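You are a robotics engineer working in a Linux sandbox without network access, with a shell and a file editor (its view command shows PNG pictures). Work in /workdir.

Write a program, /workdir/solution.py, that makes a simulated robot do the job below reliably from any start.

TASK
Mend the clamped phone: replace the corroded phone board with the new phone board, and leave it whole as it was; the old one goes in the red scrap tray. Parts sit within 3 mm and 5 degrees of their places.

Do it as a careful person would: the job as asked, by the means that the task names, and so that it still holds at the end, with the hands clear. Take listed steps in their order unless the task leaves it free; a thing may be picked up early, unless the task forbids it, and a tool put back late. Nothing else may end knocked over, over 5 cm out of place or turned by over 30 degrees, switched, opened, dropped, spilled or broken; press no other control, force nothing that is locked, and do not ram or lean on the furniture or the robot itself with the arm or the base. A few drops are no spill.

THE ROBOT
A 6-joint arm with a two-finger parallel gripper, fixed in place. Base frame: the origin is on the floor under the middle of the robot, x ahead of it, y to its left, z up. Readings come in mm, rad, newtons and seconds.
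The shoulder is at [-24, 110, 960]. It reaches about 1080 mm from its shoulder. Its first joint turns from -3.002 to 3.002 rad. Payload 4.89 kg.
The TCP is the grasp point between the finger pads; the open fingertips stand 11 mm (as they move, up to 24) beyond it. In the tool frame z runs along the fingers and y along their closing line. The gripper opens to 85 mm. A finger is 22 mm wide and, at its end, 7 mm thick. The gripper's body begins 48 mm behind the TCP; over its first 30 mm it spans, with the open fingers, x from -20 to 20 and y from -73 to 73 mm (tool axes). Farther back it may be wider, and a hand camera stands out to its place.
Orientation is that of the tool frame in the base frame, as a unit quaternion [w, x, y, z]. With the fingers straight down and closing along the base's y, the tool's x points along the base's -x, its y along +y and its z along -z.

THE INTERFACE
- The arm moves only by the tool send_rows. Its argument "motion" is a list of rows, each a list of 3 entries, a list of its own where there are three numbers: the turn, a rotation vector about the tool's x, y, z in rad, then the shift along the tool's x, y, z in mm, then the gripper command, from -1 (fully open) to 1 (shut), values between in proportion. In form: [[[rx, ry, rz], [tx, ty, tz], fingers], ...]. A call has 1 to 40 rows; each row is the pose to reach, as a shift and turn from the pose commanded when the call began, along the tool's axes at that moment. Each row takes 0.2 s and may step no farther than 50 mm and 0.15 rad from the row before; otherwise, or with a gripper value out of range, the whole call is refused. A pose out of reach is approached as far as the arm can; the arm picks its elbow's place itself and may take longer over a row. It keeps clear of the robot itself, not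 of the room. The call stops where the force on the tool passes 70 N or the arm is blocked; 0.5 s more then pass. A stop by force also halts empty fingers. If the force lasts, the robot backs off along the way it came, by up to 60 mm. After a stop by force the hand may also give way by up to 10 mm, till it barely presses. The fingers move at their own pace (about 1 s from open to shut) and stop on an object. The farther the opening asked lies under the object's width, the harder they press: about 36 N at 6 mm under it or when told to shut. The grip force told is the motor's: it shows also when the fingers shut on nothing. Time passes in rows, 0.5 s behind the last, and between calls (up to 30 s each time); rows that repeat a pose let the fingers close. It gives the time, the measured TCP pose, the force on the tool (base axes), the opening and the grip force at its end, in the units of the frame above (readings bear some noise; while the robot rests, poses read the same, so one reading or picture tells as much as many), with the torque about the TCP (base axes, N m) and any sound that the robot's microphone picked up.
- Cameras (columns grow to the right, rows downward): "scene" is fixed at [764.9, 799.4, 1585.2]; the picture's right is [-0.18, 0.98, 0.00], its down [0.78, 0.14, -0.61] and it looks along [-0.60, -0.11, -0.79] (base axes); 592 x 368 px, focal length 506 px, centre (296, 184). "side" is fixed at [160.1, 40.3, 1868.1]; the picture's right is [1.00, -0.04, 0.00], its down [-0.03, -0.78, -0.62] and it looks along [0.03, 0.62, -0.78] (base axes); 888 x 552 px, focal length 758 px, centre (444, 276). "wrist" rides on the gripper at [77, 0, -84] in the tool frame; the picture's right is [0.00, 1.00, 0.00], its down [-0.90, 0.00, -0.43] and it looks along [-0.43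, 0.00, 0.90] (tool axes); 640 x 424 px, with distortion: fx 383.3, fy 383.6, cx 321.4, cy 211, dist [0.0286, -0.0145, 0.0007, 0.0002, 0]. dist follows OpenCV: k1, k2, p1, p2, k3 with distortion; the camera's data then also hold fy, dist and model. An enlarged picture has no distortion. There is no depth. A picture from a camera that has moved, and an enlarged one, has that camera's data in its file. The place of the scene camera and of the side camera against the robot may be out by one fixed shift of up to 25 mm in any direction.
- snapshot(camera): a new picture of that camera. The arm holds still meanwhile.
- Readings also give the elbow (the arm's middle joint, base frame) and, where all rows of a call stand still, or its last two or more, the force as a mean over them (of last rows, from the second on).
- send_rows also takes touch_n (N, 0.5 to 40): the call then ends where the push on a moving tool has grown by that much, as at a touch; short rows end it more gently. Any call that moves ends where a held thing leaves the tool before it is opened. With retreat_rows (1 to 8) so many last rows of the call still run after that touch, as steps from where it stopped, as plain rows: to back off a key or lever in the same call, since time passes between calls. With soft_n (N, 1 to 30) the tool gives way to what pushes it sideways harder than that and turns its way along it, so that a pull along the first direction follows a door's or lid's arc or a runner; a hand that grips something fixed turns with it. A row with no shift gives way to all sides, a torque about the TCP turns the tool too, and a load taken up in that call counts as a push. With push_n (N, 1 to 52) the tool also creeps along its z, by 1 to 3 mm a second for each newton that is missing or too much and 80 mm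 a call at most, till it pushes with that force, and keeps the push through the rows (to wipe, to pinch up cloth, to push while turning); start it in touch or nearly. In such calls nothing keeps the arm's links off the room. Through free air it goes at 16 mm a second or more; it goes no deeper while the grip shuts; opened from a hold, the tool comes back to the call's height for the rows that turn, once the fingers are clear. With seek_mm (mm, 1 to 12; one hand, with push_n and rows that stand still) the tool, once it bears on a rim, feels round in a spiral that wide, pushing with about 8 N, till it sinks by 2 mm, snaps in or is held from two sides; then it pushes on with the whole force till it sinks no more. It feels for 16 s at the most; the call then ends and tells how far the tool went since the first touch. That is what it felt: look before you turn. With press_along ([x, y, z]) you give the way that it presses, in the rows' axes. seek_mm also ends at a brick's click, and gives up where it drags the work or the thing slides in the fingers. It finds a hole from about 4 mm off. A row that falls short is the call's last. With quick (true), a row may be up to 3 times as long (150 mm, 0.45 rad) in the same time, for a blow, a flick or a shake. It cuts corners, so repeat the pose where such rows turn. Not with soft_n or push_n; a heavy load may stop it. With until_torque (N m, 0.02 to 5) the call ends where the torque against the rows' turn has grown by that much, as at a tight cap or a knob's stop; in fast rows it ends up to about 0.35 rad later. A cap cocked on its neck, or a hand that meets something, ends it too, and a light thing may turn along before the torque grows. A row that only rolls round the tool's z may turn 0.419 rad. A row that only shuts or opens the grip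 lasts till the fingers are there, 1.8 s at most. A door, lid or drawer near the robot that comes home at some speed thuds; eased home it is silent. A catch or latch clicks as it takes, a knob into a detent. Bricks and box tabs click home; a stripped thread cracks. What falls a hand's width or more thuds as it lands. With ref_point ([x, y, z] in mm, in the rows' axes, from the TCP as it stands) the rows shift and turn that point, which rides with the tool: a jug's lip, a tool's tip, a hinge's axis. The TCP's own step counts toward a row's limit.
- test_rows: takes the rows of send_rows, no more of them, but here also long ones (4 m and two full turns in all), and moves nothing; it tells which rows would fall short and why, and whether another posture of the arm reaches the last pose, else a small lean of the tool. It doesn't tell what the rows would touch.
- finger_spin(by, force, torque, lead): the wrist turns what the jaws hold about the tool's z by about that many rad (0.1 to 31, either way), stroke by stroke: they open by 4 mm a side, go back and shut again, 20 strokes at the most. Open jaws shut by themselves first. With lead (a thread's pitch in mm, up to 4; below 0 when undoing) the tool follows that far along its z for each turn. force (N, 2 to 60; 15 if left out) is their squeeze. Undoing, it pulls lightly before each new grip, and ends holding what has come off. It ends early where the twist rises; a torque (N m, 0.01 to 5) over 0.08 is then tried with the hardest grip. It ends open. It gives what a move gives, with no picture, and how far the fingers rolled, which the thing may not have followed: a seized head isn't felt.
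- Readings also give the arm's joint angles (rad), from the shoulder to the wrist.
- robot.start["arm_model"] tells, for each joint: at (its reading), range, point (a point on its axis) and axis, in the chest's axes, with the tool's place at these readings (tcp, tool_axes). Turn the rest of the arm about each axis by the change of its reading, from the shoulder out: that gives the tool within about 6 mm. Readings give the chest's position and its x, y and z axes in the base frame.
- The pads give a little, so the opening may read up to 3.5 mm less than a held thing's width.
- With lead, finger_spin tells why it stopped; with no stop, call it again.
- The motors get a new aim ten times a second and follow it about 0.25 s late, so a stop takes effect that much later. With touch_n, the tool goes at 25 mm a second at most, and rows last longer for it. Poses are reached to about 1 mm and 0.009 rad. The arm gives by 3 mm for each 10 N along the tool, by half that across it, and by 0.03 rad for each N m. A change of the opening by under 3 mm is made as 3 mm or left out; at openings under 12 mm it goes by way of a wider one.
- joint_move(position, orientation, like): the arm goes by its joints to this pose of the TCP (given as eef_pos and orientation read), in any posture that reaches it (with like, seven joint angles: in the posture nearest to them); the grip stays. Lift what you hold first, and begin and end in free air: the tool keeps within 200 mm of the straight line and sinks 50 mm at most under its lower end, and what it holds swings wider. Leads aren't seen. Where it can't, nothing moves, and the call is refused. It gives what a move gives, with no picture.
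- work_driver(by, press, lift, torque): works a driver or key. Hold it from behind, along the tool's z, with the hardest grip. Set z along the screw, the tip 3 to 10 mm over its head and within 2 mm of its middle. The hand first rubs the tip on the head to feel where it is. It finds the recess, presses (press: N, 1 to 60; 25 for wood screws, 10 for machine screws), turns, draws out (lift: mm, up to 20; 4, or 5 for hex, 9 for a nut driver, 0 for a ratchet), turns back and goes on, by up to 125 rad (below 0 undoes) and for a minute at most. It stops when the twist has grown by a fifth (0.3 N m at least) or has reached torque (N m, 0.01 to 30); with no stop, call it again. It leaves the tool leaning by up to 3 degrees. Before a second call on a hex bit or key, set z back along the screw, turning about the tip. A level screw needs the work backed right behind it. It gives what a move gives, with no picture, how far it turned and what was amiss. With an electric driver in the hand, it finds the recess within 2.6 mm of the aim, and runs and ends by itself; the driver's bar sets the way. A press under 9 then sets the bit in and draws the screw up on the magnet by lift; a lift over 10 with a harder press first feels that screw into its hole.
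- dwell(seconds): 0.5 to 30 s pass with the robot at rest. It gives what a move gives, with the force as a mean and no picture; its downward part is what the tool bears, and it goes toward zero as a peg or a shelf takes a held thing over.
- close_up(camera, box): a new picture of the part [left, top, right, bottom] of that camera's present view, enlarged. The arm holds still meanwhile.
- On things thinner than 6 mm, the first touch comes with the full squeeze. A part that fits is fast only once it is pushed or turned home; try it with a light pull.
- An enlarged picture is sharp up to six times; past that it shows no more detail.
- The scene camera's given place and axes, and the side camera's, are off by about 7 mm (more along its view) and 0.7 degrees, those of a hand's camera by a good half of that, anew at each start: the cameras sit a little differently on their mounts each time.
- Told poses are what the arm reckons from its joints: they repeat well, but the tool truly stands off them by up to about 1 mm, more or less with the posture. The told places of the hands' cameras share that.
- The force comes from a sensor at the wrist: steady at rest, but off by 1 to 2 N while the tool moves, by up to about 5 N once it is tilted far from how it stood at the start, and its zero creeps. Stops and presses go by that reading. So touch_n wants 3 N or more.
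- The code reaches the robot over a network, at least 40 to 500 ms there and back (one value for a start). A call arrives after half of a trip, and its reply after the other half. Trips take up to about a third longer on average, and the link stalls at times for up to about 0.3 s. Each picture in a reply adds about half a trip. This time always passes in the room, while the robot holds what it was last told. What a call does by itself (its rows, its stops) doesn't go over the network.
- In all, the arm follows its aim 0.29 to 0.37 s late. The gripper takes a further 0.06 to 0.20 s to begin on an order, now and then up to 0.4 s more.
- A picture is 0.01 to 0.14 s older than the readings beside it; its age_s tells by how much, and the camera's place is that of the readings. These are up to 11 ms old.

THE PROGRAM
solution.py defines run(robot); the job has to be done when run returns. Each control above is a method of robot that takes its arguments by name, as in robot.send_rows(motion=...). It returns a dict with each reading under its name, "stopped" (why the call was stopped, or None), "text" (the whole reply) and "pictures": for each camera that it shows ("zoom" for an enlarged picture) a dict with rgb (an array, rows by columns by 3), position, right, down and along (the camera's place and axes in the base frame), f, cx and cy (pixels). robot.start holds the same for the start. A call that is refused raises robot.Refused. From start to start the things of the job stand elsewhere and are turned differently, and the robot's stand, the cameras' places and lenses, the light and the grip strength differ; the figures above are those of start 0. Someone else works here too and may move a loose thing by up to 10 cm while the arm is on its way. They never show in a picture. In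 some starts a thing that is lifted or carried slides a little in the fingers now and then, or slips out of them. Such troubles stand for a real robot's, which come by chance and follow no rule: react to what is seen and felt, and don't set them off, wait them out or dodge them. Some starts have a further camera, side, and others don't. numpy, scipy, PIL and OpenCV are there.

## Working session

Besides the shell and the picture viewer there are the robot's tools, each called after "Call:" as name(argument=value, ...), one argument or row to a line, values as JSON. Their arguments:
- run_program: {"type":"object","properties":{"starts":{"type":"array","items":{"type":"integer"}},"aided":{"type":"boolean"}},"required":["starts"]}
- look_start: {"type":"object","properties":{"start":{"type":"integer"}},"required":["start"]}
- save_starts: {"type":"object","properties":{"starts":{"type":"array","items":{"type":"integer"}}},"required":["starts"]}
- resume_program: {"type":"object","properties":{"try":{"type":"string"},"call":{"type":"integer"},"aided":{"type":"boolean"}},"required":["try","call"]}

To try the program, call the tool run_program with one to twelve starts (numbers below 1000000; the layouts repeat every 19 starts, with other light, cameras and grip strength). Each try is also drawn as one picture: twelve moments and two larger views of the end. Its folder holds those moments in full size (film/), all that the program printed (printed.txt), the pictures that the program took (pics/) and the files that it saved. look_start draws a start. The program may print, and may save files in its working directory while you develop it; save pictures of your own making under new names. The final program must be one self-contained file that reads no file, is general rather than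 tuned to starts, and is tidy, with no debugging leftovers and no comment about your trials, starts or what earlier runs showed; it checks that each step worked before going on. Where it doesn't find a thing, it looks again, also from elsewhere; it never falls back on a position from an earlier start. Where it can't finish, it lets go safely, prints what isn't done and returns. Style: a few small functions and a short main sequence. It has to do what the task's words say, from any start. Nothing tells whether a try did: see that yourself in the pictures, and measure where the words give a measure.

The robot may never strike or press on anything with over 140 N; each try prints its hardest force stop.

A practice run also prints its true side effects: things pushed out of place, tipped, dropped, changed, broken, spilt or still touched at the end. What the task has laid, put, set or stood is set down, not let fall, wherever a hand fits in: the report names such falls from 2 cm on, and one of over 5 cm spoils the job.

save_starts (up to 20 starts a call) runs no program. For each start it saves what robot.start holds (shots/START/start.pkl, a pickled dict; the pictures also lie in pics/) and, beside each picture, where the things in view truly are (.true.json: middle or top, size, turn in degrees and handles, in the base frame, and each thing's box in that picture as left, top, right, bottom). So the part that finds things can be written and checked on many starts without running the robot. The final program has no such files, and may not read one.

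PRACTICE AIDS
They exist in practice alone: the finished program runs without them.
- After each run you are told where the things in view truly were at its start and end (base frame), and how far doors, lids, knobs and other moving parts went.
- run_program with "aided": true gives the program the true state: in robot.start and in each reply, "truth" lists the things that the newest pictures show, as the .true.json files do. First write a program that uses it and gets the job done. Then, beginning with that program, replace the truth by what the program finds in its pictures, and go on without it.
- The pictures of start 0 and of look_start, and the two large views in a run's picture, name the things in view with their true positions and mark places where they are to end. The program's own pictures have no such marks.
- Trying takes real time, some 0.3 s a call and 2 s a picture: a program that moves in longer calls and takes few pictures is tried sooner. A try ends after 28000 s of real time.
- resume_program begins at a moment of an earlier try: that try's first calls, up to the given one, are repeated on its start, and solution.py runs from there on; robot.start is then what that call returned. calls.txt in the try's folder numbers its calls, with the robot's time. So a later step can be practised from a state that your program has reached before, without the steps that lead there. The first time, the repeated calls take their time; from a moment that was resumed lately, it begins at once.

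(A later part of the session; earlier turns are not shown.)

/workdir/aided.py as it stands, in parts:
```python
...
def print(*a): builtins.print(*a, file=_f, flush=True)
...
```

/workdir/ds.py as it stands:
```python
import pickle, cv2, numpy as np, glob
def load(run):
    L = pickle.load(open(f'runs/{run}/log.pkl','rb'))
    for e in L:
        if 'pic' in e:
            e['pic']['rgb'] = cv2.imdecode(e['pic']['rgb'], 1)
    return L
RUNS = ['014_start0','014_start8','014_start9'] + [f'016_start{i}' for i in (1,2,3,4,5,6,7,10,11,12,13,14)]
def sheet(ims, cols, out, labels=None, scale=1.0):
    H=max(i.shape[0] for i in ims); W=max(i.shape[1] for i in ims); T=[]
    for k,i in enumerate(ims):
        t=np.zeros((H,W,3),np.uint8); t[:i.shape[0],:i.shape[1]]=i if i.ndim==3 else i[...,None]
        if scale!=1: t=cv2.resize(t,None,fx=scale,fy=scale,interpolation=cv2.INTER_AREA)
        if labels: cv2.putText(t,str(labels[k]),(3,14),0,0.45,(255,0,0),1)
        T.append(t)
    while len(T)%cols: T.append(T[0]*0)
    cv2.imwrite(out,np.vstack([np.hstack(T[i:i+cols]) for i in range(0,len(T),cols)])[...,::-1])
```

```bash
cd /workdir && grep -E "SLID|NO SNAP|DROP|MOVED|LANDED|TILTED|BAD|NOT SEAT|GAVE|DONE" runs/017_start1[5-8]/log.txt | cut -c1-220; echo; tail -48 runs/017_start16/log.txt | cut -c1-420; echo; grep -A4 "lower " runs/017_start18/log.txt | tail -32| cut -c1-150
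```

```text
runs/017_start15/log.txt:BAD GRASP
runs/017_start15/log.txt:MOVED thick battery [552.0, 668.0, 755.0] 45.0 -> [608.0, 698.0, 755.0] 45.0 t 241.1 dropped thick battery
runs/017_start15/log.txt:LANDED thick battery u,v,z 146 -199 755.0 yaw 45.0 tilt 0
runs/017_start15/log.txt:DONE
runs/017_start16/log.txt:DONE
runs/017_start17/log.txt:SLID ribbed phone cover 5.5 0
runs/017_start17/log.txt:DROP in carry [-0.21, -0.09, -0.03] stopped in row 6: the held thing left the tool; the commanded pose is now the measured one t since grasp 6.8
runs/017_start17/log.txt:LANDED thick battery u,v,z 35 -90 755.0 yaw 40.0 tilt 0
runs/017_start17/log.txt:BAD GRASP
runs/017_start17/log.txt:LANDED inner frame u,v,z 40 -100 754.0 yaw 45.0 tilt 0
runs/017_start17/log.txt:BAD GRASP
runs/017_start17/log.txt:LANDED inner frame u,v,z 40 -98 754.0 yaw 45.0 tilt 0
runs/017_start17/log.txt:DONE
runs/017_start18/log.txt:DONE

['t: 210.9', 'eef_pos: [457.2, 758.8, 798.5]', 'orientation: [-0.002, -0.384, 0.923, -0.001]', 'ft_force: [-4.5, -6.8, 26.6]', 'mean force: [-3.25, -4.85, 17.11]', 'wrist_torque: [-0.16, 0.13, -0.02]', 'gripper_width: 42.1', 'grasp_force: 33.0', 'heard: snap']
  push [0.04, -0.11, 0.0] t=210.9 p=[457.2 758.8 798.5] err=[-0.2 -0.6 -2.6] F=[-4.5, -6.8, 26.6] w=42.1 g=33.0  ['heard: snap']
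['t: 212.2', 'eef_pos: [457.2, 758.8, 798.5]', 'orientation: [-0.002, -0.384, 0.923, -0.001]', 'ft_force: [-0.9, -4.2, 2.7]', 'mean force: [-2.36, -5.7, 8.89]', 'wrist_torque: [0.07, -0.02, 0.0]', 'gripper_width: 42.1', 'grasp_force: 32.8']
  unload [0.0, 0.0, 0.0] t=212.2 p=[457.2 758.8 798.5] err=[0. 0. 0.] F=[-0.9, -4.2, 2.7] w=42.1 g=32.8  []
  fing50 [0.0, 0.0, 0.0] t=214.2 p=[457.3 758.8 798.4] err=[ 0.1  0.  -0.1] F=[-0.6, -0.4, 0.6] w=50.0 g=0.0  []
  go [0.02, 0.26, -0.18] t=215.7 p=[457.2 759.5 834.1] err=[-0.1  0.7 -0.9] F=[-0.3, -0.6, -0.6] w=50.0 g=0.2  []
  go [0.0, 0.0, 0.0] t=216.9 p=[457.4 759.4 835.2] err=[ 0.2 -0.1  0.2] F=[-0.1, -1.1, -0.6] w=50.0 g=0.0  []
  go [0.04, -0.11, 0.33] t=219.3 p=[585.1 633.7 834.9] err=[-0.9 -0.3 -0.1] F=[-0.5, 0.2, 0.4] w=85.3 g=0.1  []
  go [0.0, 0.0, 0.0] t=220.8 p=[586.7 633.6 793.9] err=[ 0.7  -0.4  -0.22] F=[-0.2, -0.3, 0.0] w=47.9 g=0.1  []
  down [0.0, 0.0, 0.0] t=222.7 p=[585.7 634.3 776.6] err=[-0.3   0.3   0.48] F=[-0.3, -0.4, 0.2] w=47.9 g=0.0  []
  fing0 [0.0, 0.0, 0.0] t=224.2 p=[585.7 634.3 776.6] err=[0. 0. 0.] F=[0.0, -0.5, 0.7] w=36.0 g=33.9  []
  pull [-0.06, -0.15, 0.0] t=225.9 p=[585.4 634.3 788.5] err=[-0.3  0.  -0.1] F=[0.0, 0.0, -0.7] w=36.0 g=33.5  []
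  lift [0.06, 0.15, -0.0] t=227.5 p=[585.3 633.9 819.5] err=[-0.1 -0.4 -0.1] F=[-0.1, 0.6, -0.5] w=36.0 g=33.6  []
  carry [0.04, -0.11, -0.18] t=230.1 p=[496.4 799.1 819.1] err=[-0.12  0.58 -0.4 ] F=[0.3, 0.1, 0.5] w=36.0 g=33.9  []
   in hand loudspeaker module [  0.6  -0.1 -21.1] 0
  lower [0.04, -0.11, -0.18] t=231.4 p=[495.3 798.3 814.1] err=[-0.8  -0.29  1.  ] F=[-0.4, 0.2, -0.1] w=36.0 g=33.7  []
  lower2 [-0.24, 0.27, 0.44] t=232.5 p=[496.7 798.4 808.6] err=[ 0.6  -0.19 -0.5 ] F=[0.0, -0.4, 0.4] w=36.0 g=33.9  []
  lower3 [0.04, -0.11, -0.03] t=233.7 p=[496.4 799.1 808.1] err=[0.3  0.51 0.  ] F=[-0.5, -0.8, -0.3] w=36.0 g=34.2  []
  touch [0.0, 0.0, 0.0] t=235.5 p=[496.6 798.3 802.6] err=[ 0.5  -0.29  4.5 ] F=[-0.2, -0.2, 0.6] w=36.0 g=34.1 stopped in row 6: the force on the tool changed by []
   contact above seat 1.5
['t: 237.0', 'eef_pos: [496.6, 798.3, 801.0]', 'orientation: [0.003, -0.384, 0.923, 0.001]', 'ft_force: [-2.9, -4.4, 27.0]', 'mean force: [-2.2, -3.2, 18.81]', 'wrist_torque: [-0.16, 0.17, 0.0]', 'gripper_width: 36.0', 'grasp_force: 33.6', 'heard: snap']
  push [-0.02, -0.26, -0.15] t=237.0 p=[496.6 798.3 801. ] err=[ 0.   0.  -1.6] F=[-2.9, -4.4, 27.0] w=36.0 g=33.6  ['heard: snap']
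['t: 238.4', 'eef_pos: [496.6, 798.3, 801.0]', 'orientation: [0.002, -0.384, 0.923, 0.0]', 'ft_force: [-0.4, -0.5, 3.6]', 'mean force: [-0.84, -1.24, 9.74]', 'wrist_torque: [0.03, -0.01, 0.01]', 'gripper_width: 36.0', 'grasp_force: 33.8']
  unload [0.06, 0.15, -0.0] t=238.4 p=[496.6 798.3 801. ] err=[0. 0. 0.] F=[-0.4, -0.5, 3.6] w=36.0 g=33.8  []
  fing44 [0.0, 0.0, 0.04] t=239.9 p=[496.6 798.  800. ] err=[ 0.  -0.3 -1. ] F=[-0.2, -0.2, 0.1] w=43.9 g=0.2  []
  go [0.09, -0.21, -0.18] t=241.4 p=[495.9 798.6 834.8] err=[-0.7  0.6 -0.2] F=[0.0, -0.5, -0.3] w=43.9 g=0.0  []
  go [0.0, 0.0, 0.0] t=242.7 p=[496.  798.6 834.8] err=[ 0.1  0.  -0.2] F=[-0.1, -0.7, -0.2] w=43.9 g=0.1  []
  go [-0.3, 0.12, 0.33] t=245.8 p=[674.7 594.3 834.6] err=[-0.3 -0.7 -0.4] F=[-0.9, -0.2, -0.5] w=85.3 g=0.0  []
  go [0.15, -0.06, -0.0] t=247.3 p=[674.4 595.5 789.5] err=[-0.6   0.5   0.08] F=[-0.4, -0.2, 0.3] w=68.4 g=0.0  []
  down [0.0, 0.0, 0.0] t=249.2 p=[676.  594.5 771.7] err=[ 1.   -0.5   0.28] F=[-0.4, -0.4, 0.4] w=68.4 g=0.0  []
  fing0 [-0.15, 0.06, 0.0] t=251.4 p=[675.9 594.5 771.9] err=[-0.1  0.   0.2] F=[-0.6, -0.3, 0.6] w=56.2 g=33.1  []
  pull [0.0, 0.0, 0.0] t=253.1 p=[675.7 594.5 783.8] err=[-0.2  0.  -0.1] F=[-0.5, -0.5, -0.9] w=56.2 g=33.9  []
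  lift [0.0, 0.0, 0.0] t=254.7 p=[675.3 594.5 815.3] err=[-0.4  0.  -0.1] F=[-0.5, -0.7, -0.8] w=56.2 g=34.1  []
  carry [-0.04, 0.11, -0.13] t=258.0 p=[469.5 771.4 814.4] err=[-0.5 -0.6 -0.9] F=[0.3, -0.7, -0.5] w=56.2 g=33.3  []
   in hand ribbed phone cover [ -0.5  -0.4 -15.4] 0
  lower [-0.04, 0.11, -0.13] t=259.2 p=[470.7 772.3 808.4] err=[ 0.35  0.02 -0.5 ] F=[-0.1, -0.7, 0.3] w=56.2 g=33.3  []
  lower2 [-0.04, 0.11, -0.13] t=260.3 p=[470.3 772.4 805. ] err=[-0.05  0.12  0.1 ] F=[-0.1, -0.1, -0.2] w=56.2 g=33.7  []
  lower3 [0.39, -0.34, 0.44] t=261.5 p=[470.4 772.4 804.1] err=[0.05 0.12 0.2 ] F=[-0.3, 0.0, -0.4] w=56.2 g=33.2  []
  touch [-0.15, 0.06, -0.11] t=263.2 p=[470.6 772.6 798.4] err=[0.25 0.32 4.5 ] F=[-0.1, -0.2, 0.7] w=56.2 g=33.8 stopped in row 6: the force on the tool changed by []
   contact above seat 1.5
['t: 264.7', 'eef_pos: [470.4, 772.2, 796.1]', 'orientation: [0.004, -0.379, 0.925, 0.001]', 'ft_force: [-4.2, -7.1, 26.8]', 'mean force: [-2.67, -5.17, 18.51]', 'wrist_torque: [-0.07, 0.18, 0.0]', 'gripper_width: 56.2', 'grasp_force: 33.7', 'heard: snap']
  push [-0.17, -0.19, 0.11] t=264.7 p=[470.4 772.2 796.1] err=[-0.2 -0.4 -2.3] F=[-4.2, -7.1, 26.8] w=56.2 g=33.7  ['heard: snap']
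['t: 266.1', 'eef_pos: [470.4, 772.2, 796.1]', 'orientation: [0.004, -0.379, 0.925, 0.001]', 'ft_force: [-1.0, -1.6, 3.6]', 'mean force: [-1.32, -2.87, 9.29]', 'wrist_torque: [0.23, -0.05, 0.01]', 'gripper_width: 56.2', 'grasp_force: 33.3']
  unload [0.0, 0.0, 0.0] t=266.1 p=[470.4 772.2 796.1] err=[0. 0. 0.] F=[-1.0, -1.6, 3.6] w=56.2 g=33.3  []
  fing64 [0.44, 0.43, -0.0] t=267.4 p=[470.5 772.4 795.2] err=[ 0.1  0.2 -0.9] F=[-0.5, -0.2, 0.2] w=64.1 g=0.1  []
  go [-0.26, 0.02, -0.13] t=268.9 p=[470.4 772.2 834.9] err=[-0.1 -0.2 -0.1] F=[0.2, -0.5, -0.8] w=64.1 g=0.1  []
  go [0.0, 0.0, 0.0] t=270.6 p=[470.1 772.1 900.1] err=[0.1 0.1 0.1] F=[0.0, -0.3, -0.5] w=85.3 g=0.1  []
DONE

  go [-0.2, -0.26, -0.0] t=162.2 p=[422.2 452.3 835. ] err=[-0.8  0.3  0. ] F=[-0.5, -0.8, -0.4] w=47.6 g=0.1  []
  put [423.0, 452.0, 756.0] 14.0
--
  lower [0.11, -0.46, -0.34] t=181.7 p=[679.3 363.2 799.7] err=[ 0.81 -0.29  0.3 ] F=[-0.1, -1.0, -0.1] w=43.9 g=31.1  []
  lower2 [0.23, 0.34, 0.23] t=183.0 p=[678.2 363.8 795.3] err=[-0.29  0.31 -0.1 ] F=[0.3, -0.6, 0.2] w=43.9 g=31.6  []
  lower3 [-0.23, 0.11, 0.23] t=184.3 p=[678.2 363.6 794.3] err=[-0.29  0.11 -0.1 ] F=[0.3, -0.5, -0.2] w=43.9 g=31.4  []
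  touch [0.0, 0.0, 0.0] t=186.3 p=[678.5 363.3 787.7] err=[ 0.01 -0.19  3.3 ] F=[-0.1, -0.9, 0.8] w=43.9 g=31.4 stopped in row 6: the force on the too
   contact above seat 0.3
--
  lower [0.34, 0.11, -0.34] t=207.8 p=[677.9 364.4 803. ] err=[0.04 0.77 0.25] F=[-0.2, -0.8, -0.3] w=56.1 g=31.9  []
  lower2 [-0.11, -0.23, 0.23] t=209.0 p=[678.1 362.7 798.7] err=[ 0.24 -0.93 -0.05] F=[-0.1, -0.7, -0.9] w=56.1 g=31.2  []
  lower3 [0.11, 0.46, -0.34] t=210.3 p=[677.9 364.5 797.6] err=[ 0.04  0.87 -0.15] F=[0.2, -0.6, 0.1] w=56.1 g=31.7  []
  touch [0.0, 0.0, 0.0] t=212.1 p=[678.3 363.2 792.4] err=[ 0.44 -0.43  4.65] F=[-0.2, -0.6, 1.2] w=56.1 g=31.9 stopped in row 5: the force on the too
   contact above seat 1.6
--
  lower [0.34, 0.0, 0.34] t=238.1 p=[660.1 363.1 810.6] err=[ 0.45 -0.32  0.1 ] F=[0.0, -0.5, -0.5] w=42.2 g=31.5  []
  lower2 [-0.23, -0.23, -0.46] t=239.4 p=[658.8 363.7 807.1] err=[-0.85  0.28  0.6 ] F=[-0.2, -0.7, -0.9] w=42.2 g=31.5  []
  lower3 [0.23, 0.0, 0.11] t=240.7 p=[659.8 363.  804.9] err=[ 0.15 -0.42 -0.6 ] F=[0.1, 0.5, -0.3] w=42.2 g=31.3  []
  touch [0.0, 0.0, 0.0] t=242.5 p=[660.  363.3 799.7] err=[ 0.35 -0.12  4.2 ] F=[-0.4, -0.2, -0.1] w=42.2 g=31.3 stopped in row 5: the force on the to
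   contact above seat 1.2
--
  lower [-0.23, 0.34, -0.34] t=267.6 p=[715.8 363.4 814.2] err=[ 0.16 -0.02  0.6 ] F=[-0.9, -0.7, -0.2] w=36.0 g=32.3  []
  lower2 [0.11, -0.11, 0.11] t=268.9 p=[715.7 363.7 809.1] err=[ 0.06  0.28 -0.5 ] F=[-0.5, -0.4, 0.4] w=36.0 g=32.1  []
  lower3 [0.11, -0.11, 0.11] t=270.2 p=[715.7 363.7 809.2] err=[0.06 0.28 0.6 ] F=[-0.5, -0.4, 0.5] w=36.0 g=31.4  []
  touch [0.0, 0.0, 0.0] t=272.2 p=[715.5 363.1 802.2] err=[-0.14 -0.32  3.6 ] F=[-0.1, -1.0, 1.0] w=36.0 g=31.8 stopped in row 6: the force on the too
   contact above seat 0.6
--
  lower [0.34, -0.11, 0.0] t=298.6 p=[678.4 363.9 809. ] err=[ 0.54  0.41 -0.1 ] F=[-0.3, -1.4, 0.0] w=56.1 g=31.3  []
  lower2 [-0.23, 0.11, 0.0] t=299.9 p=[677.1 363.2 805.2] err=[-0.76 -0.29  0.1 ] F=[-0.1, -0.2, -0.2] w=56.1 g=30.9  []
  lower3 [0.34, -0.11, 0.0] t=301.2 p=[678.6 363.9 804.2] err=[0.74 0.41 0.1 ] F=[0.0, -0.8, 0.1] w=56.1 g=31.2  []
  touch [0.0, 0.0, 0.0] t=303.4 p=[677.9 363.1 797.4] err=[ 0.04 -0.39  3.3 ] F=[-1.2, -0.9, 1.1] w=56.1 g=31.8 stopped in row 7: the force on the too
   contact above seat 0.3
```

```bash
cd /workdir && grep -B8 -A3 "BAD GRASP" runs/017_start17/log.txt | cut -c1-190; grep -B12 "DROP" runs/017_start17/log.txt | cut -c1-190;  grep -B8 -A3 "BAD GRASP" runs/017_start15/log.txt | cut -c1-190
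```

```text
   contact above seat 0.1
  fing52 [0.0, 0.0, 0.0] t=248.7 p=[293.5 736.6 786.9] err=[0.  0.1 0. ] F=[-0.2, 0.1, 0.4] w=52.0 g=0.0  []
  go [-0.15, 0.06, 0.23] t=250.7 p=[293.8 736.6 835.1] err=[0.3 0.  0.1] F=[-0.3, -0.5, 0.4] w=52.0 g=0.0  []
  go [0.0, 0.0, 0.0] t=253.0 p=[293.8 736.6 835.1] err=[0. 0. 0.] F=[-0.2, 0.1, 0.1] w=52.0 g=0.1  []
  go [-0.19, 0.17, -0.28] t=255.4 p=[391.9 694.2 834.5] err=[-0.1  0.2 -0.5] F=[-0.4, 0.3, 0.2] w=84.8 g=0.1  []
  go [0.24, -0.27, -0.0] t=257.9 p=[392.7 694.5 789. ] err=[0.7  0.5  0.28] F=[-0.6, -0.2, -0.1] w=68.0 g=0.0  []
  down [0.0, 0.0, 0.0] t=260.2 p=[391.8 694.1 771.1] err=[-0.2   0.1   0.38] F=[0.0, 0.2, 0.5] w=68.0 g=0.1  []
  fing0 [-0.06, -0.15, 0.0] t=262.4 p=[392.1 694.5 774.5] err=[0.3 0.4 3.4] F=[1.3, 0.0, 7.9] w=50.4 g=30.7  []
BAD GRASP
  fing68 [0.04, -0.11, -0.0] t=264.9 p=[392.  694.5 774.5] err=[-0.1  0.   0. ] F=[0.2, 0.1, 0.1] w=68.4 g=0.1  []
  go [-0.13, 0.32, 0.0] t=266.8 p=[392.  694.3 831.1] err=[ 0.  -0.2 -3.9] F=[-0.3, 0.3, 0.1] w=68.4 g=0.0  []
  go [-0.11, -0.04, -0.0] t=268.9 p=[391.8 694.1 849.9] err=[-0.2 -0.2 -0.1] F=[0.2, 0.1, -0.5] w=85.2 g=0.2  []
  go [0.21, 0.09, 0.0] t=272.7 p=[442.4 644.  850.4] err=[ 0.6 -0.1  0.5] F=[0.0, 0.5, 0.8] w=85.2 g=0.1  []
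  go [0.11, 0.04, -0.11] t=276.2 p=[341.1 724.  860.2] err=[-0.7 -0.1  0.3] F=[0.0, 0.1, 0.0] w=85.2 g=0.0  []
LANDED inner frame u,v,z 40 -100 754.0 yaw 45.0 tilt 0
  go [0.0, 0.0, 0.0] t=278.7 p=[341.2 724.  860.2] err=[0.1 0.  0. ] F=[-0.1, 0.4, 0.3] w=85.2 g=0.1  []
  go [-0.36, -0.03, 0.08] t=280.9 p=[391.7 694.2 834.8] err=[-0.3  0.2 -0.2] F=[-0.1, 0.3, 0.2] w=85.2 g=0.0  []
  go [0.11, 0.04, 0.0] t=283.5 p=[392.3 693.2 788.2] err=[ 0.3  -0.8  -0.52] F=[-0.1, 0.2, 0.3] w=68.4 g=0.0  []
  down [0.0, 0.0, 0.0] t=285.8 p=[392.3 694.8 771.1] err=[0.3  0.8  0.38] F=[0.1, 0.0, 0.3] w=68.4 g=0.0  []
  fing0 [0.04, -0.11, -0.11] t=288.3 p=[392.5 694.8 773.5] err=[0.2 0.  2.4] F=[-1.1, -0.7, 4.8] w=53.6 g=29.6  []
BAD GRASP
  fing68 [-0.11, -0.04, 0.11] t=290.8 p=[392.5 694.8 773.5] err=[0. 0. 0.] F=[-0.4, 0.2, 0.0] w=68.0 g=0.1  []
  go [0.0, 0.0, 0.0] t=292.9 p=[392.3 694.6 832.4] err=[-0.2 -0.2 -2.6] F=[0.1, 0.0, -0.3] w=68.0 g=0.0  []
  go [0.21, 0.09, -0.0] t=294.8 p=[392.1 694.9 850.5] err=[-0.2  0.3  0.5] F=[0.5, 0.2, -0.4] w=85.2 g=0.0  []
  touch [0.11, 0.04, 0.11] t=95.7 p=[431.5 619.2 775.7] err=[ 0.61 -0.13  4.3 ] F=[0.2, 0.4, 0.6] w=36.0 g=30.5 stopped in row 8: the force on the tool changed by []
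  fing44 [-0.0, -0.0, -0.11] t=97.7 p=[431.5 619.2 775.7] err=[0. 0. 0.] F=[0.1, 0.2, 0.3] w=44.0 g=0.0  []
  go [0.0, 0.0, 0.11] t=99.6 p=[431.4 618.9 834.8] err=[ 0.51 -0.43 -0.2 ] F=[-0.1, 0.0, -0.4] w=44.0 g=0.0  []
  put [432.0, 619.0, 755.0] 45.0
  go [-0.15, 0.06, -0.11] t=101.9 p=[431.4 618.9 834.7] err=[ 0.   0.  -0.3] F=[-0.1, -0.4, -0.7] w=44.0 g=0.1  []
  go [-0.04, 0.11, 0.08] t=105.0 p=[280.8 723.7 835. ] err=[-0.2  0.7  0. ] F=[0.3, -0.6, 0.7] w=85.2 g=0.0  []
  go [0.0, 0.0, 0.0] t=107.5 p=[281.5 723.  817.2] err=[0.5  0.   0.33] F=[-0.1, 0.4, 0.1] w=54.0 g=0.1  []
  down [0.0, 0.0, 0.0] t=109.8 p=[280.2 722.8 798.5] err=[-0.8  -0.2  -0.37] F=[-0.3, 0.1, 0.1] w=54.0 g=0.1  []
  fing0 [0.0, 0.0, 0.0] t=112.4 p=[280.3 722.7 798.6] err=[ 0.1 -0.1  0.1] F=[-0.4, 0.4, 0.5] w=42.0 g=30.4  []
  pull [0.0, 0.0, 0.0] t=114.5 p=[280.3 723.2 810.6] err=[0.  0.5 0. ] F=[0.1, 0.0, -0.7] w=42.0 g=30.4  ['heard: pop']
  lift [0.0, 0.0, 0.0] t=116.2 p=[280.3 723.2 816.3] err=[ 0.   0.  -0.3] F=[-0.3, 0.1, -0.6] w=42.0 g=30.8  []
  carry [-0.21, -0.09, -0.03] t=119.2 p=[429.6 682.  816.6] err=[-50.78  13.18   0.3 ] F=[0.0, -0.1, 0.2] w=6.8 g=1.0 stopped in row 6: the held thing left the tool; th []
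DROP in carry [-0.21, -0.09, -0.03] stopped in row 6: the held thing left the tool; the commanded pose is now the measured one t since grasp 6.8
  unload [0.0, 0.0, 0.0] t=220.9 p=[364.  736.8 790.3] err=[0. 0. 0.] F=[-0.6, 0.0, 3.4] w=56.0 g=36.2  []
  fing64 [0.0, 0.0, 0.0] t=222.6 p=[363.8 736.7 789.7] err=[-0.2 -0.1 -0.6] F=[-0.5, 0.3, 0.2] w=64.8 g=0.1  []
  go [0.02, 0.26, 0.08] t=224.4 p=[363.8 736.7 835.4] err=[0.  0.  0.4] F=[-0.2, 0.2, 0.3] w=64.8 g=0.1  []
  go [0.0, 0.0, 0.0] t=226.2 p=[363.8 736.7 835.4] err=[0. 0. 0.] F=[-0.5, 0.4, 0.2] w=64.8 g=0.1  []
  go [0.07, -0.47, 0.08] t=228.9 p=[551.4 667.9 835.4] err=[-0.6 -0.1  0.4] F=[0.1, 1.1, 1.0] w=84.8 g=0.0  []
  go [0.02, 0.26, -0.0] t=230.9 p=[552.5 668.2 791.9] err=[0.5  0.2  0.03] F=[0.5, 0.8, 1.4] w=54.0 g=0.0  []
  down [0.0, 0.0, 0.0] t=233.1 p=[551.6 667.9 773.7] err=[-0.4  -0.1  -0.17] F=[0.3, -0.4, 0.5] w=54.0 g=0.1  []
  fing0 [0.0, 0.0, 0.0] t=235.2 p=[551.7 667.8 773.7] err=[ 0.1 -0.1  0. ] F=[0.1, 0.3, 0.8] w=0.0 g=24.9  []
BAD GRASP
  fing54 [0.0, 0.0, 0.0] t=237.4 p=[551.7 667.8 774. ] err=[0.  0.  0.3] F=[0.0, 0.4, 1.0] w=54.4 g=0.0  []
  go [0.0, 0.0, 0.0] t=239.2 p=[551.9 667.8 835.1] err=[0.2 0.  0.1] F=[-0.3, 0.6, 0.0] w=54.4 g=0.1  []
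  go [0.09, -0.21, 0.0] t=241.1 p=[551.9 667.9 849.7] err=[ 0.   0.1 -0.3] F=[-0.2, 0.5, -0.8] w=85.2 g=0.1  []
```

```bash
cd /workdir && grep -A14 "LANDED inner frame u,v,z 40 -98" runs/017_start17/log.txt | cut -c1-190; grep -B3 -A1 "fing0.*w=56" runs/017_start1[568]/log.txt | grep -E "down|fing0" | cut -c1-190; python -c "
from ds import *
L=load('017_start17')
E=[e for e in L if 'frame' in e['tag'] and e['cam']=='wrist']
print([(e['tag'],e['t']) for e in E])
sheet([e['pic']['rgb'] for e in E][3:12],3,'view/a.png',[e['tag'] for e in E][3:12])
"
```

```text
LANDED inner frame u,v,z 40 -98 754.0 yaw 45.0 tilt 0
  go [0.0, 0.0, 0.11] t=304.7 p=[341.8 724.1 861.1] err=[ 0.1 -0.1  0. ] F=[-0.1, -0.2, -0.1] w=85.2 g=0.0  []
  go [0.21, 0.09, 0.08] t=306.9 p=[390.6 695.7 834.6] err=[-0.4  0.7 -0.4] F=[-0.1, 0.2, 0.1] w=85.2 g=0.0  []
  go [-0.0, -0.0, -0.11] t=309.4 p=[391.2 695.1 788.8] err=[0.2  0.1  0.08] F=[0.3, 0.1, 0.4] w=68.0 g=0.1  []
  down [0.0, 0.0, 0.0] t=311.8 p=[391.1 695.1 770.6] err=[ 0.1   0.1  -0.12] F=[0.0, 0.6, 1.1] w=68.0 g=0.1  []
  fing0 [-0.47, -0.07, 0.11] t=314.0 p=[391.  695.  771.1] err=[-0.1 -0.1  0.5] F=[-0.1, 0.6, 1.1] w=56.0 g=30.2  []
  pull [0.04, -0.11, -0.0] t=316.1 p=[390.8 694.7 782.2] err=[-0.2 -0.3 -0.9] F=[0.5, 0.3, -0.5] w=56.0 g=29.8  []
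  lift [-0.04, 0.11, 0.0] t=318.1 p=[391.1 694.9 814.7] err=[0.3  0.2  0.35] F=[-0.2, 0.1, 0.0] w=56.0 g=30.2  []
  carry [0.21, 0.09, 0.08] t=321.2 p=[292.5 736.3 814.4] err=[-0.5  0.3 -0.3] F=[0.1, 0.2, -0.3] w=56.0 g=30.6  []
   in hand inner frame [ -0.5  -0.3 -16.4] 0
  lower [0.21, 0.09, 0.08] t=323.6 p=[294.  736.  802.6] err=[ 0.65 -0.21 -0.35] F=[-0.2, -0.1, -0.2] w=56.0 g=30.9  []
  lower2 [-0.12, -0.3, -0.28] t=325.2 p=[293.2 736.2 799.1] err=[-0.15 -0.01  0.15] F=[-0.3, 0.2, -0.1] w=56.0 g=30.2  []
  lower3 [-0.19, 0.17, 0.23] t=326.7 p=[293.5 735.9 798.2] err=[ 0.15 -0.31  0.25] F=[-0.6, -0.2, -0.3] w=56.0 g=30.4  []
  touch [0.11, 0.04, 0.0] t=328.8 p=[293.3 736.6 792.6] err=[-0.05  0.39  4.65] F=[0.1, 0.0, 0.9] w=56.0 g=30.7 stopped in row 6: the force on the tool changed by []
   contact above seat 1.7
runs/017_start15/log.txt-  down [0.0, 0.0, 0.0] t=44.6 p=[364.6 736.2 796.4] err=[ 0.6   0.2  -0.02] F=[0.2, -0.1, 1.1] w=68.4 g=0.1  []
runs/017_start15/log.txt:  fing0 [-0.21, -0.09, 0.0] t=47.1 p=[363.9 736.7 796.8] err=[-0.7  0.5  0.4] F=[-1.0, 4.9, 0.0] w=56.0 g=36.0  []
runs/017_start15/log.txt-  down [0.0, 0.0, 0.0] t=123.0 p=[364.1 736.4 785.8] err=[0.1  0.4  0.13] F=[0.3, 0.2, 0.7] w=68.0 g=0.0  []
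runs/017_start15/log.txt:  fing0 [0.0, 0.0, 0.0] t=125.0 p=[364.1 736.4 786. ] err=[0.  0.  0.2] F=[0.2, 0.2, 0.4] w=56.0 g=35.5  []
runs/017_start15/log.txt-  down [0.0, 0.0, 0.0] t=202.6 p=[463.  693.  770.2] err=[ 0.    0.   -0.52] F=[0.2, 0.7, 0.9] w=68.4 g=0.1  []
runs/017_start15/log.txt:  fing0 [0.0, 0.0, 0.0] t=204.6 p=[463.1 693.  770.5] err=[0.1 0.  0.3] F=[0.5, 1.2, 0.8] w=56.0 g=36.5  []
runs/017_start15/log.txt-  down [-0.06, -0.15, 0.0] t=318.2 p=[590.5 580.3 771.7] err=[0.5  0.3  0.28] F=[0.9, 0.4, 0.9] w=67.6 g=0.1  []
runs/017_start15/log.txt:  fing0 [0.11, 0.04, -0.0] t=320.7 p=[590.5 580.3 771.8] err=[0.  0.  0.1] F=[0.4, 0.5, 4.4] w=56.0 g=36.5  []
runs/017_start16/log.txt-  down [0.0, 0.0, 0.0] t=38.6 p=[470.4 771.9 797.1] err=[ 0.4  -0.1   0.68] F=[-0.1, -0.2, 0.9] w=68.8 g=0.1  []
runs/017_start16/log.txt:  fing0 [-0.15, 0.06, -0.0] t=40.3 p=[470.3 772.  797.3] err=[-0.1  0.1  0.2] F=[0.3, 0.0, 0.9] w=56.2 g=32.9  []
runs/017_start16/log.txt-  down [0.0, 0.0, 0.0] t=103.5 p=[470.  771.7 785.8] err=[ 0.   -0.3   0.13] F=[-0.2, -0.1, 0.3] w=68.0 g=0.0  []
runs/017_start16/log.txt:  fing0 [0.11, 0.04, -0.0] t=105.2 p=[470.1 771.7 786. ] err=[0.1 0.  0.2] F=[-0.3, 0.0, 0.9] w=56.2 g=33.1  []
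runs/017_start16/log.txt-  down [0.0, 0.0, 0.0] t=171.1 p=[547.2 708.1 771.2] err=[0.2  0.1  0.48] F=[-0.3, -0.3, 0.6] w=68.4 g=0.1  []
runs/017_start16/log.txt:  fing0 [0.0, 0.0, 0.0] t=172.8 p=[547.2 708.1 771.4] err=[0.  0.  0.2] F=[-0.2, 0.1, 1.0] w=56.2 g=33.0  []
runs/017_start16/log.txt-  down [0.0, 0.0, 0.0] t=249.2 p=[676.  594.5 771.7] err=[ 1.   -0.5   0.28] F=[-0.4, -0.4, 0.4] w=68.4 g=0.0  []
runs/017_start16/log.txt:  fing0 [-0.15, 0.06, 0.0] t=251.4 p=[675.9 594.5 771.9] err=[-0.1  0.   0.2] F=[-0.6, -0.3, 0.6] w=56.2 g=33.1  []
runs/017_start18/log.txt-  down [0.0, -0.11, 0.0] t=42.2 p=[677.8 363.2 796. ] err=[-0.2   0.2  -0.42] F=[-0.2, -0.1, 0.5] w=68.3 g=0.0  []
runs/017_start18/log.txt:  fing0 [-0.11, -0.0, -0.0] t=44.5 p=[677.8 363.3 796.3] err=[0.  0.1 0.3] F=[-0.1, -0.4, 0.4] w=56.1 g=30.8  []
runs/017_start18/log.txt-  down [0.0, 0.0, 0.0] t=117.7 p=[678.2 362.9 786. ] err=[ 0.2  -0.1   0.33] F=[-0.3, -0.8, 0.4] w=68.0 g=0.1  []
runs/017_start18/log.txt:  fing0 [0.11, -0.11, 0.0] t=120.0 p=[678.4 363.4 786.3] err=[0.2 0.5 0.3] F=[-0.1, -0.4, 3.1] w=56.1 g=31.3  []
runs/017_start18/log.txt-  down [0.0, 0.0, 0.0] t=197.3 p=[717.9 263.  770.5] err=[-0.1   0.   -0.22] F=[-0.8, -1.1, 0.4] w=68.0 g=0.0  []
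runs/017_start18/log.txt:  fing0 [-0.11, 0.0, 0.0] t=199.8 p=[717.8 263.1 770.7] err=[-0.1  0.1  0.2] F=[-1.0, -1.1, 0.4] w=56.1 g=31.9  []
runs/017_start18/log.txt-  down [0.0, 0.0, 0.0] t=287.8 p=[727.7  91.9 771.3] err=[-0.3  -0.1  -0.12] F=[-0.1, -0.6, 0.1] w=68.0 g=0.0  []
runs/017_start18/log.txt:  fing0 [0.0, 0.0, 0.0] t=289.5 p=[727.7  92.  771.6] err=[0.  0.1 0.3] F=[-0.2, -0.8, 0.4] w=56.1 g=31.0  []
[('pre inner frame', 161.5), ('lifted inner frame', 172.9), ('over inner frame', 176.1), ('put inner frame', 184.9), ('pre inner frame', 255.4), ('dropped inner frame', 268.9), ('dropped inner frame', 272.7), ('dropped inner frame', 276.2), ('pre inner frame', 280.9), ('dropped inner frame', 294.8), ('dropped inner frame', 298.7), ('dropped inner frame', 302.2), ('pre inner frame', 306.9), ('lifted inner frame', 318.1), ('over inner frame', 321.2), ('seated inner frame', 336.3)]
```

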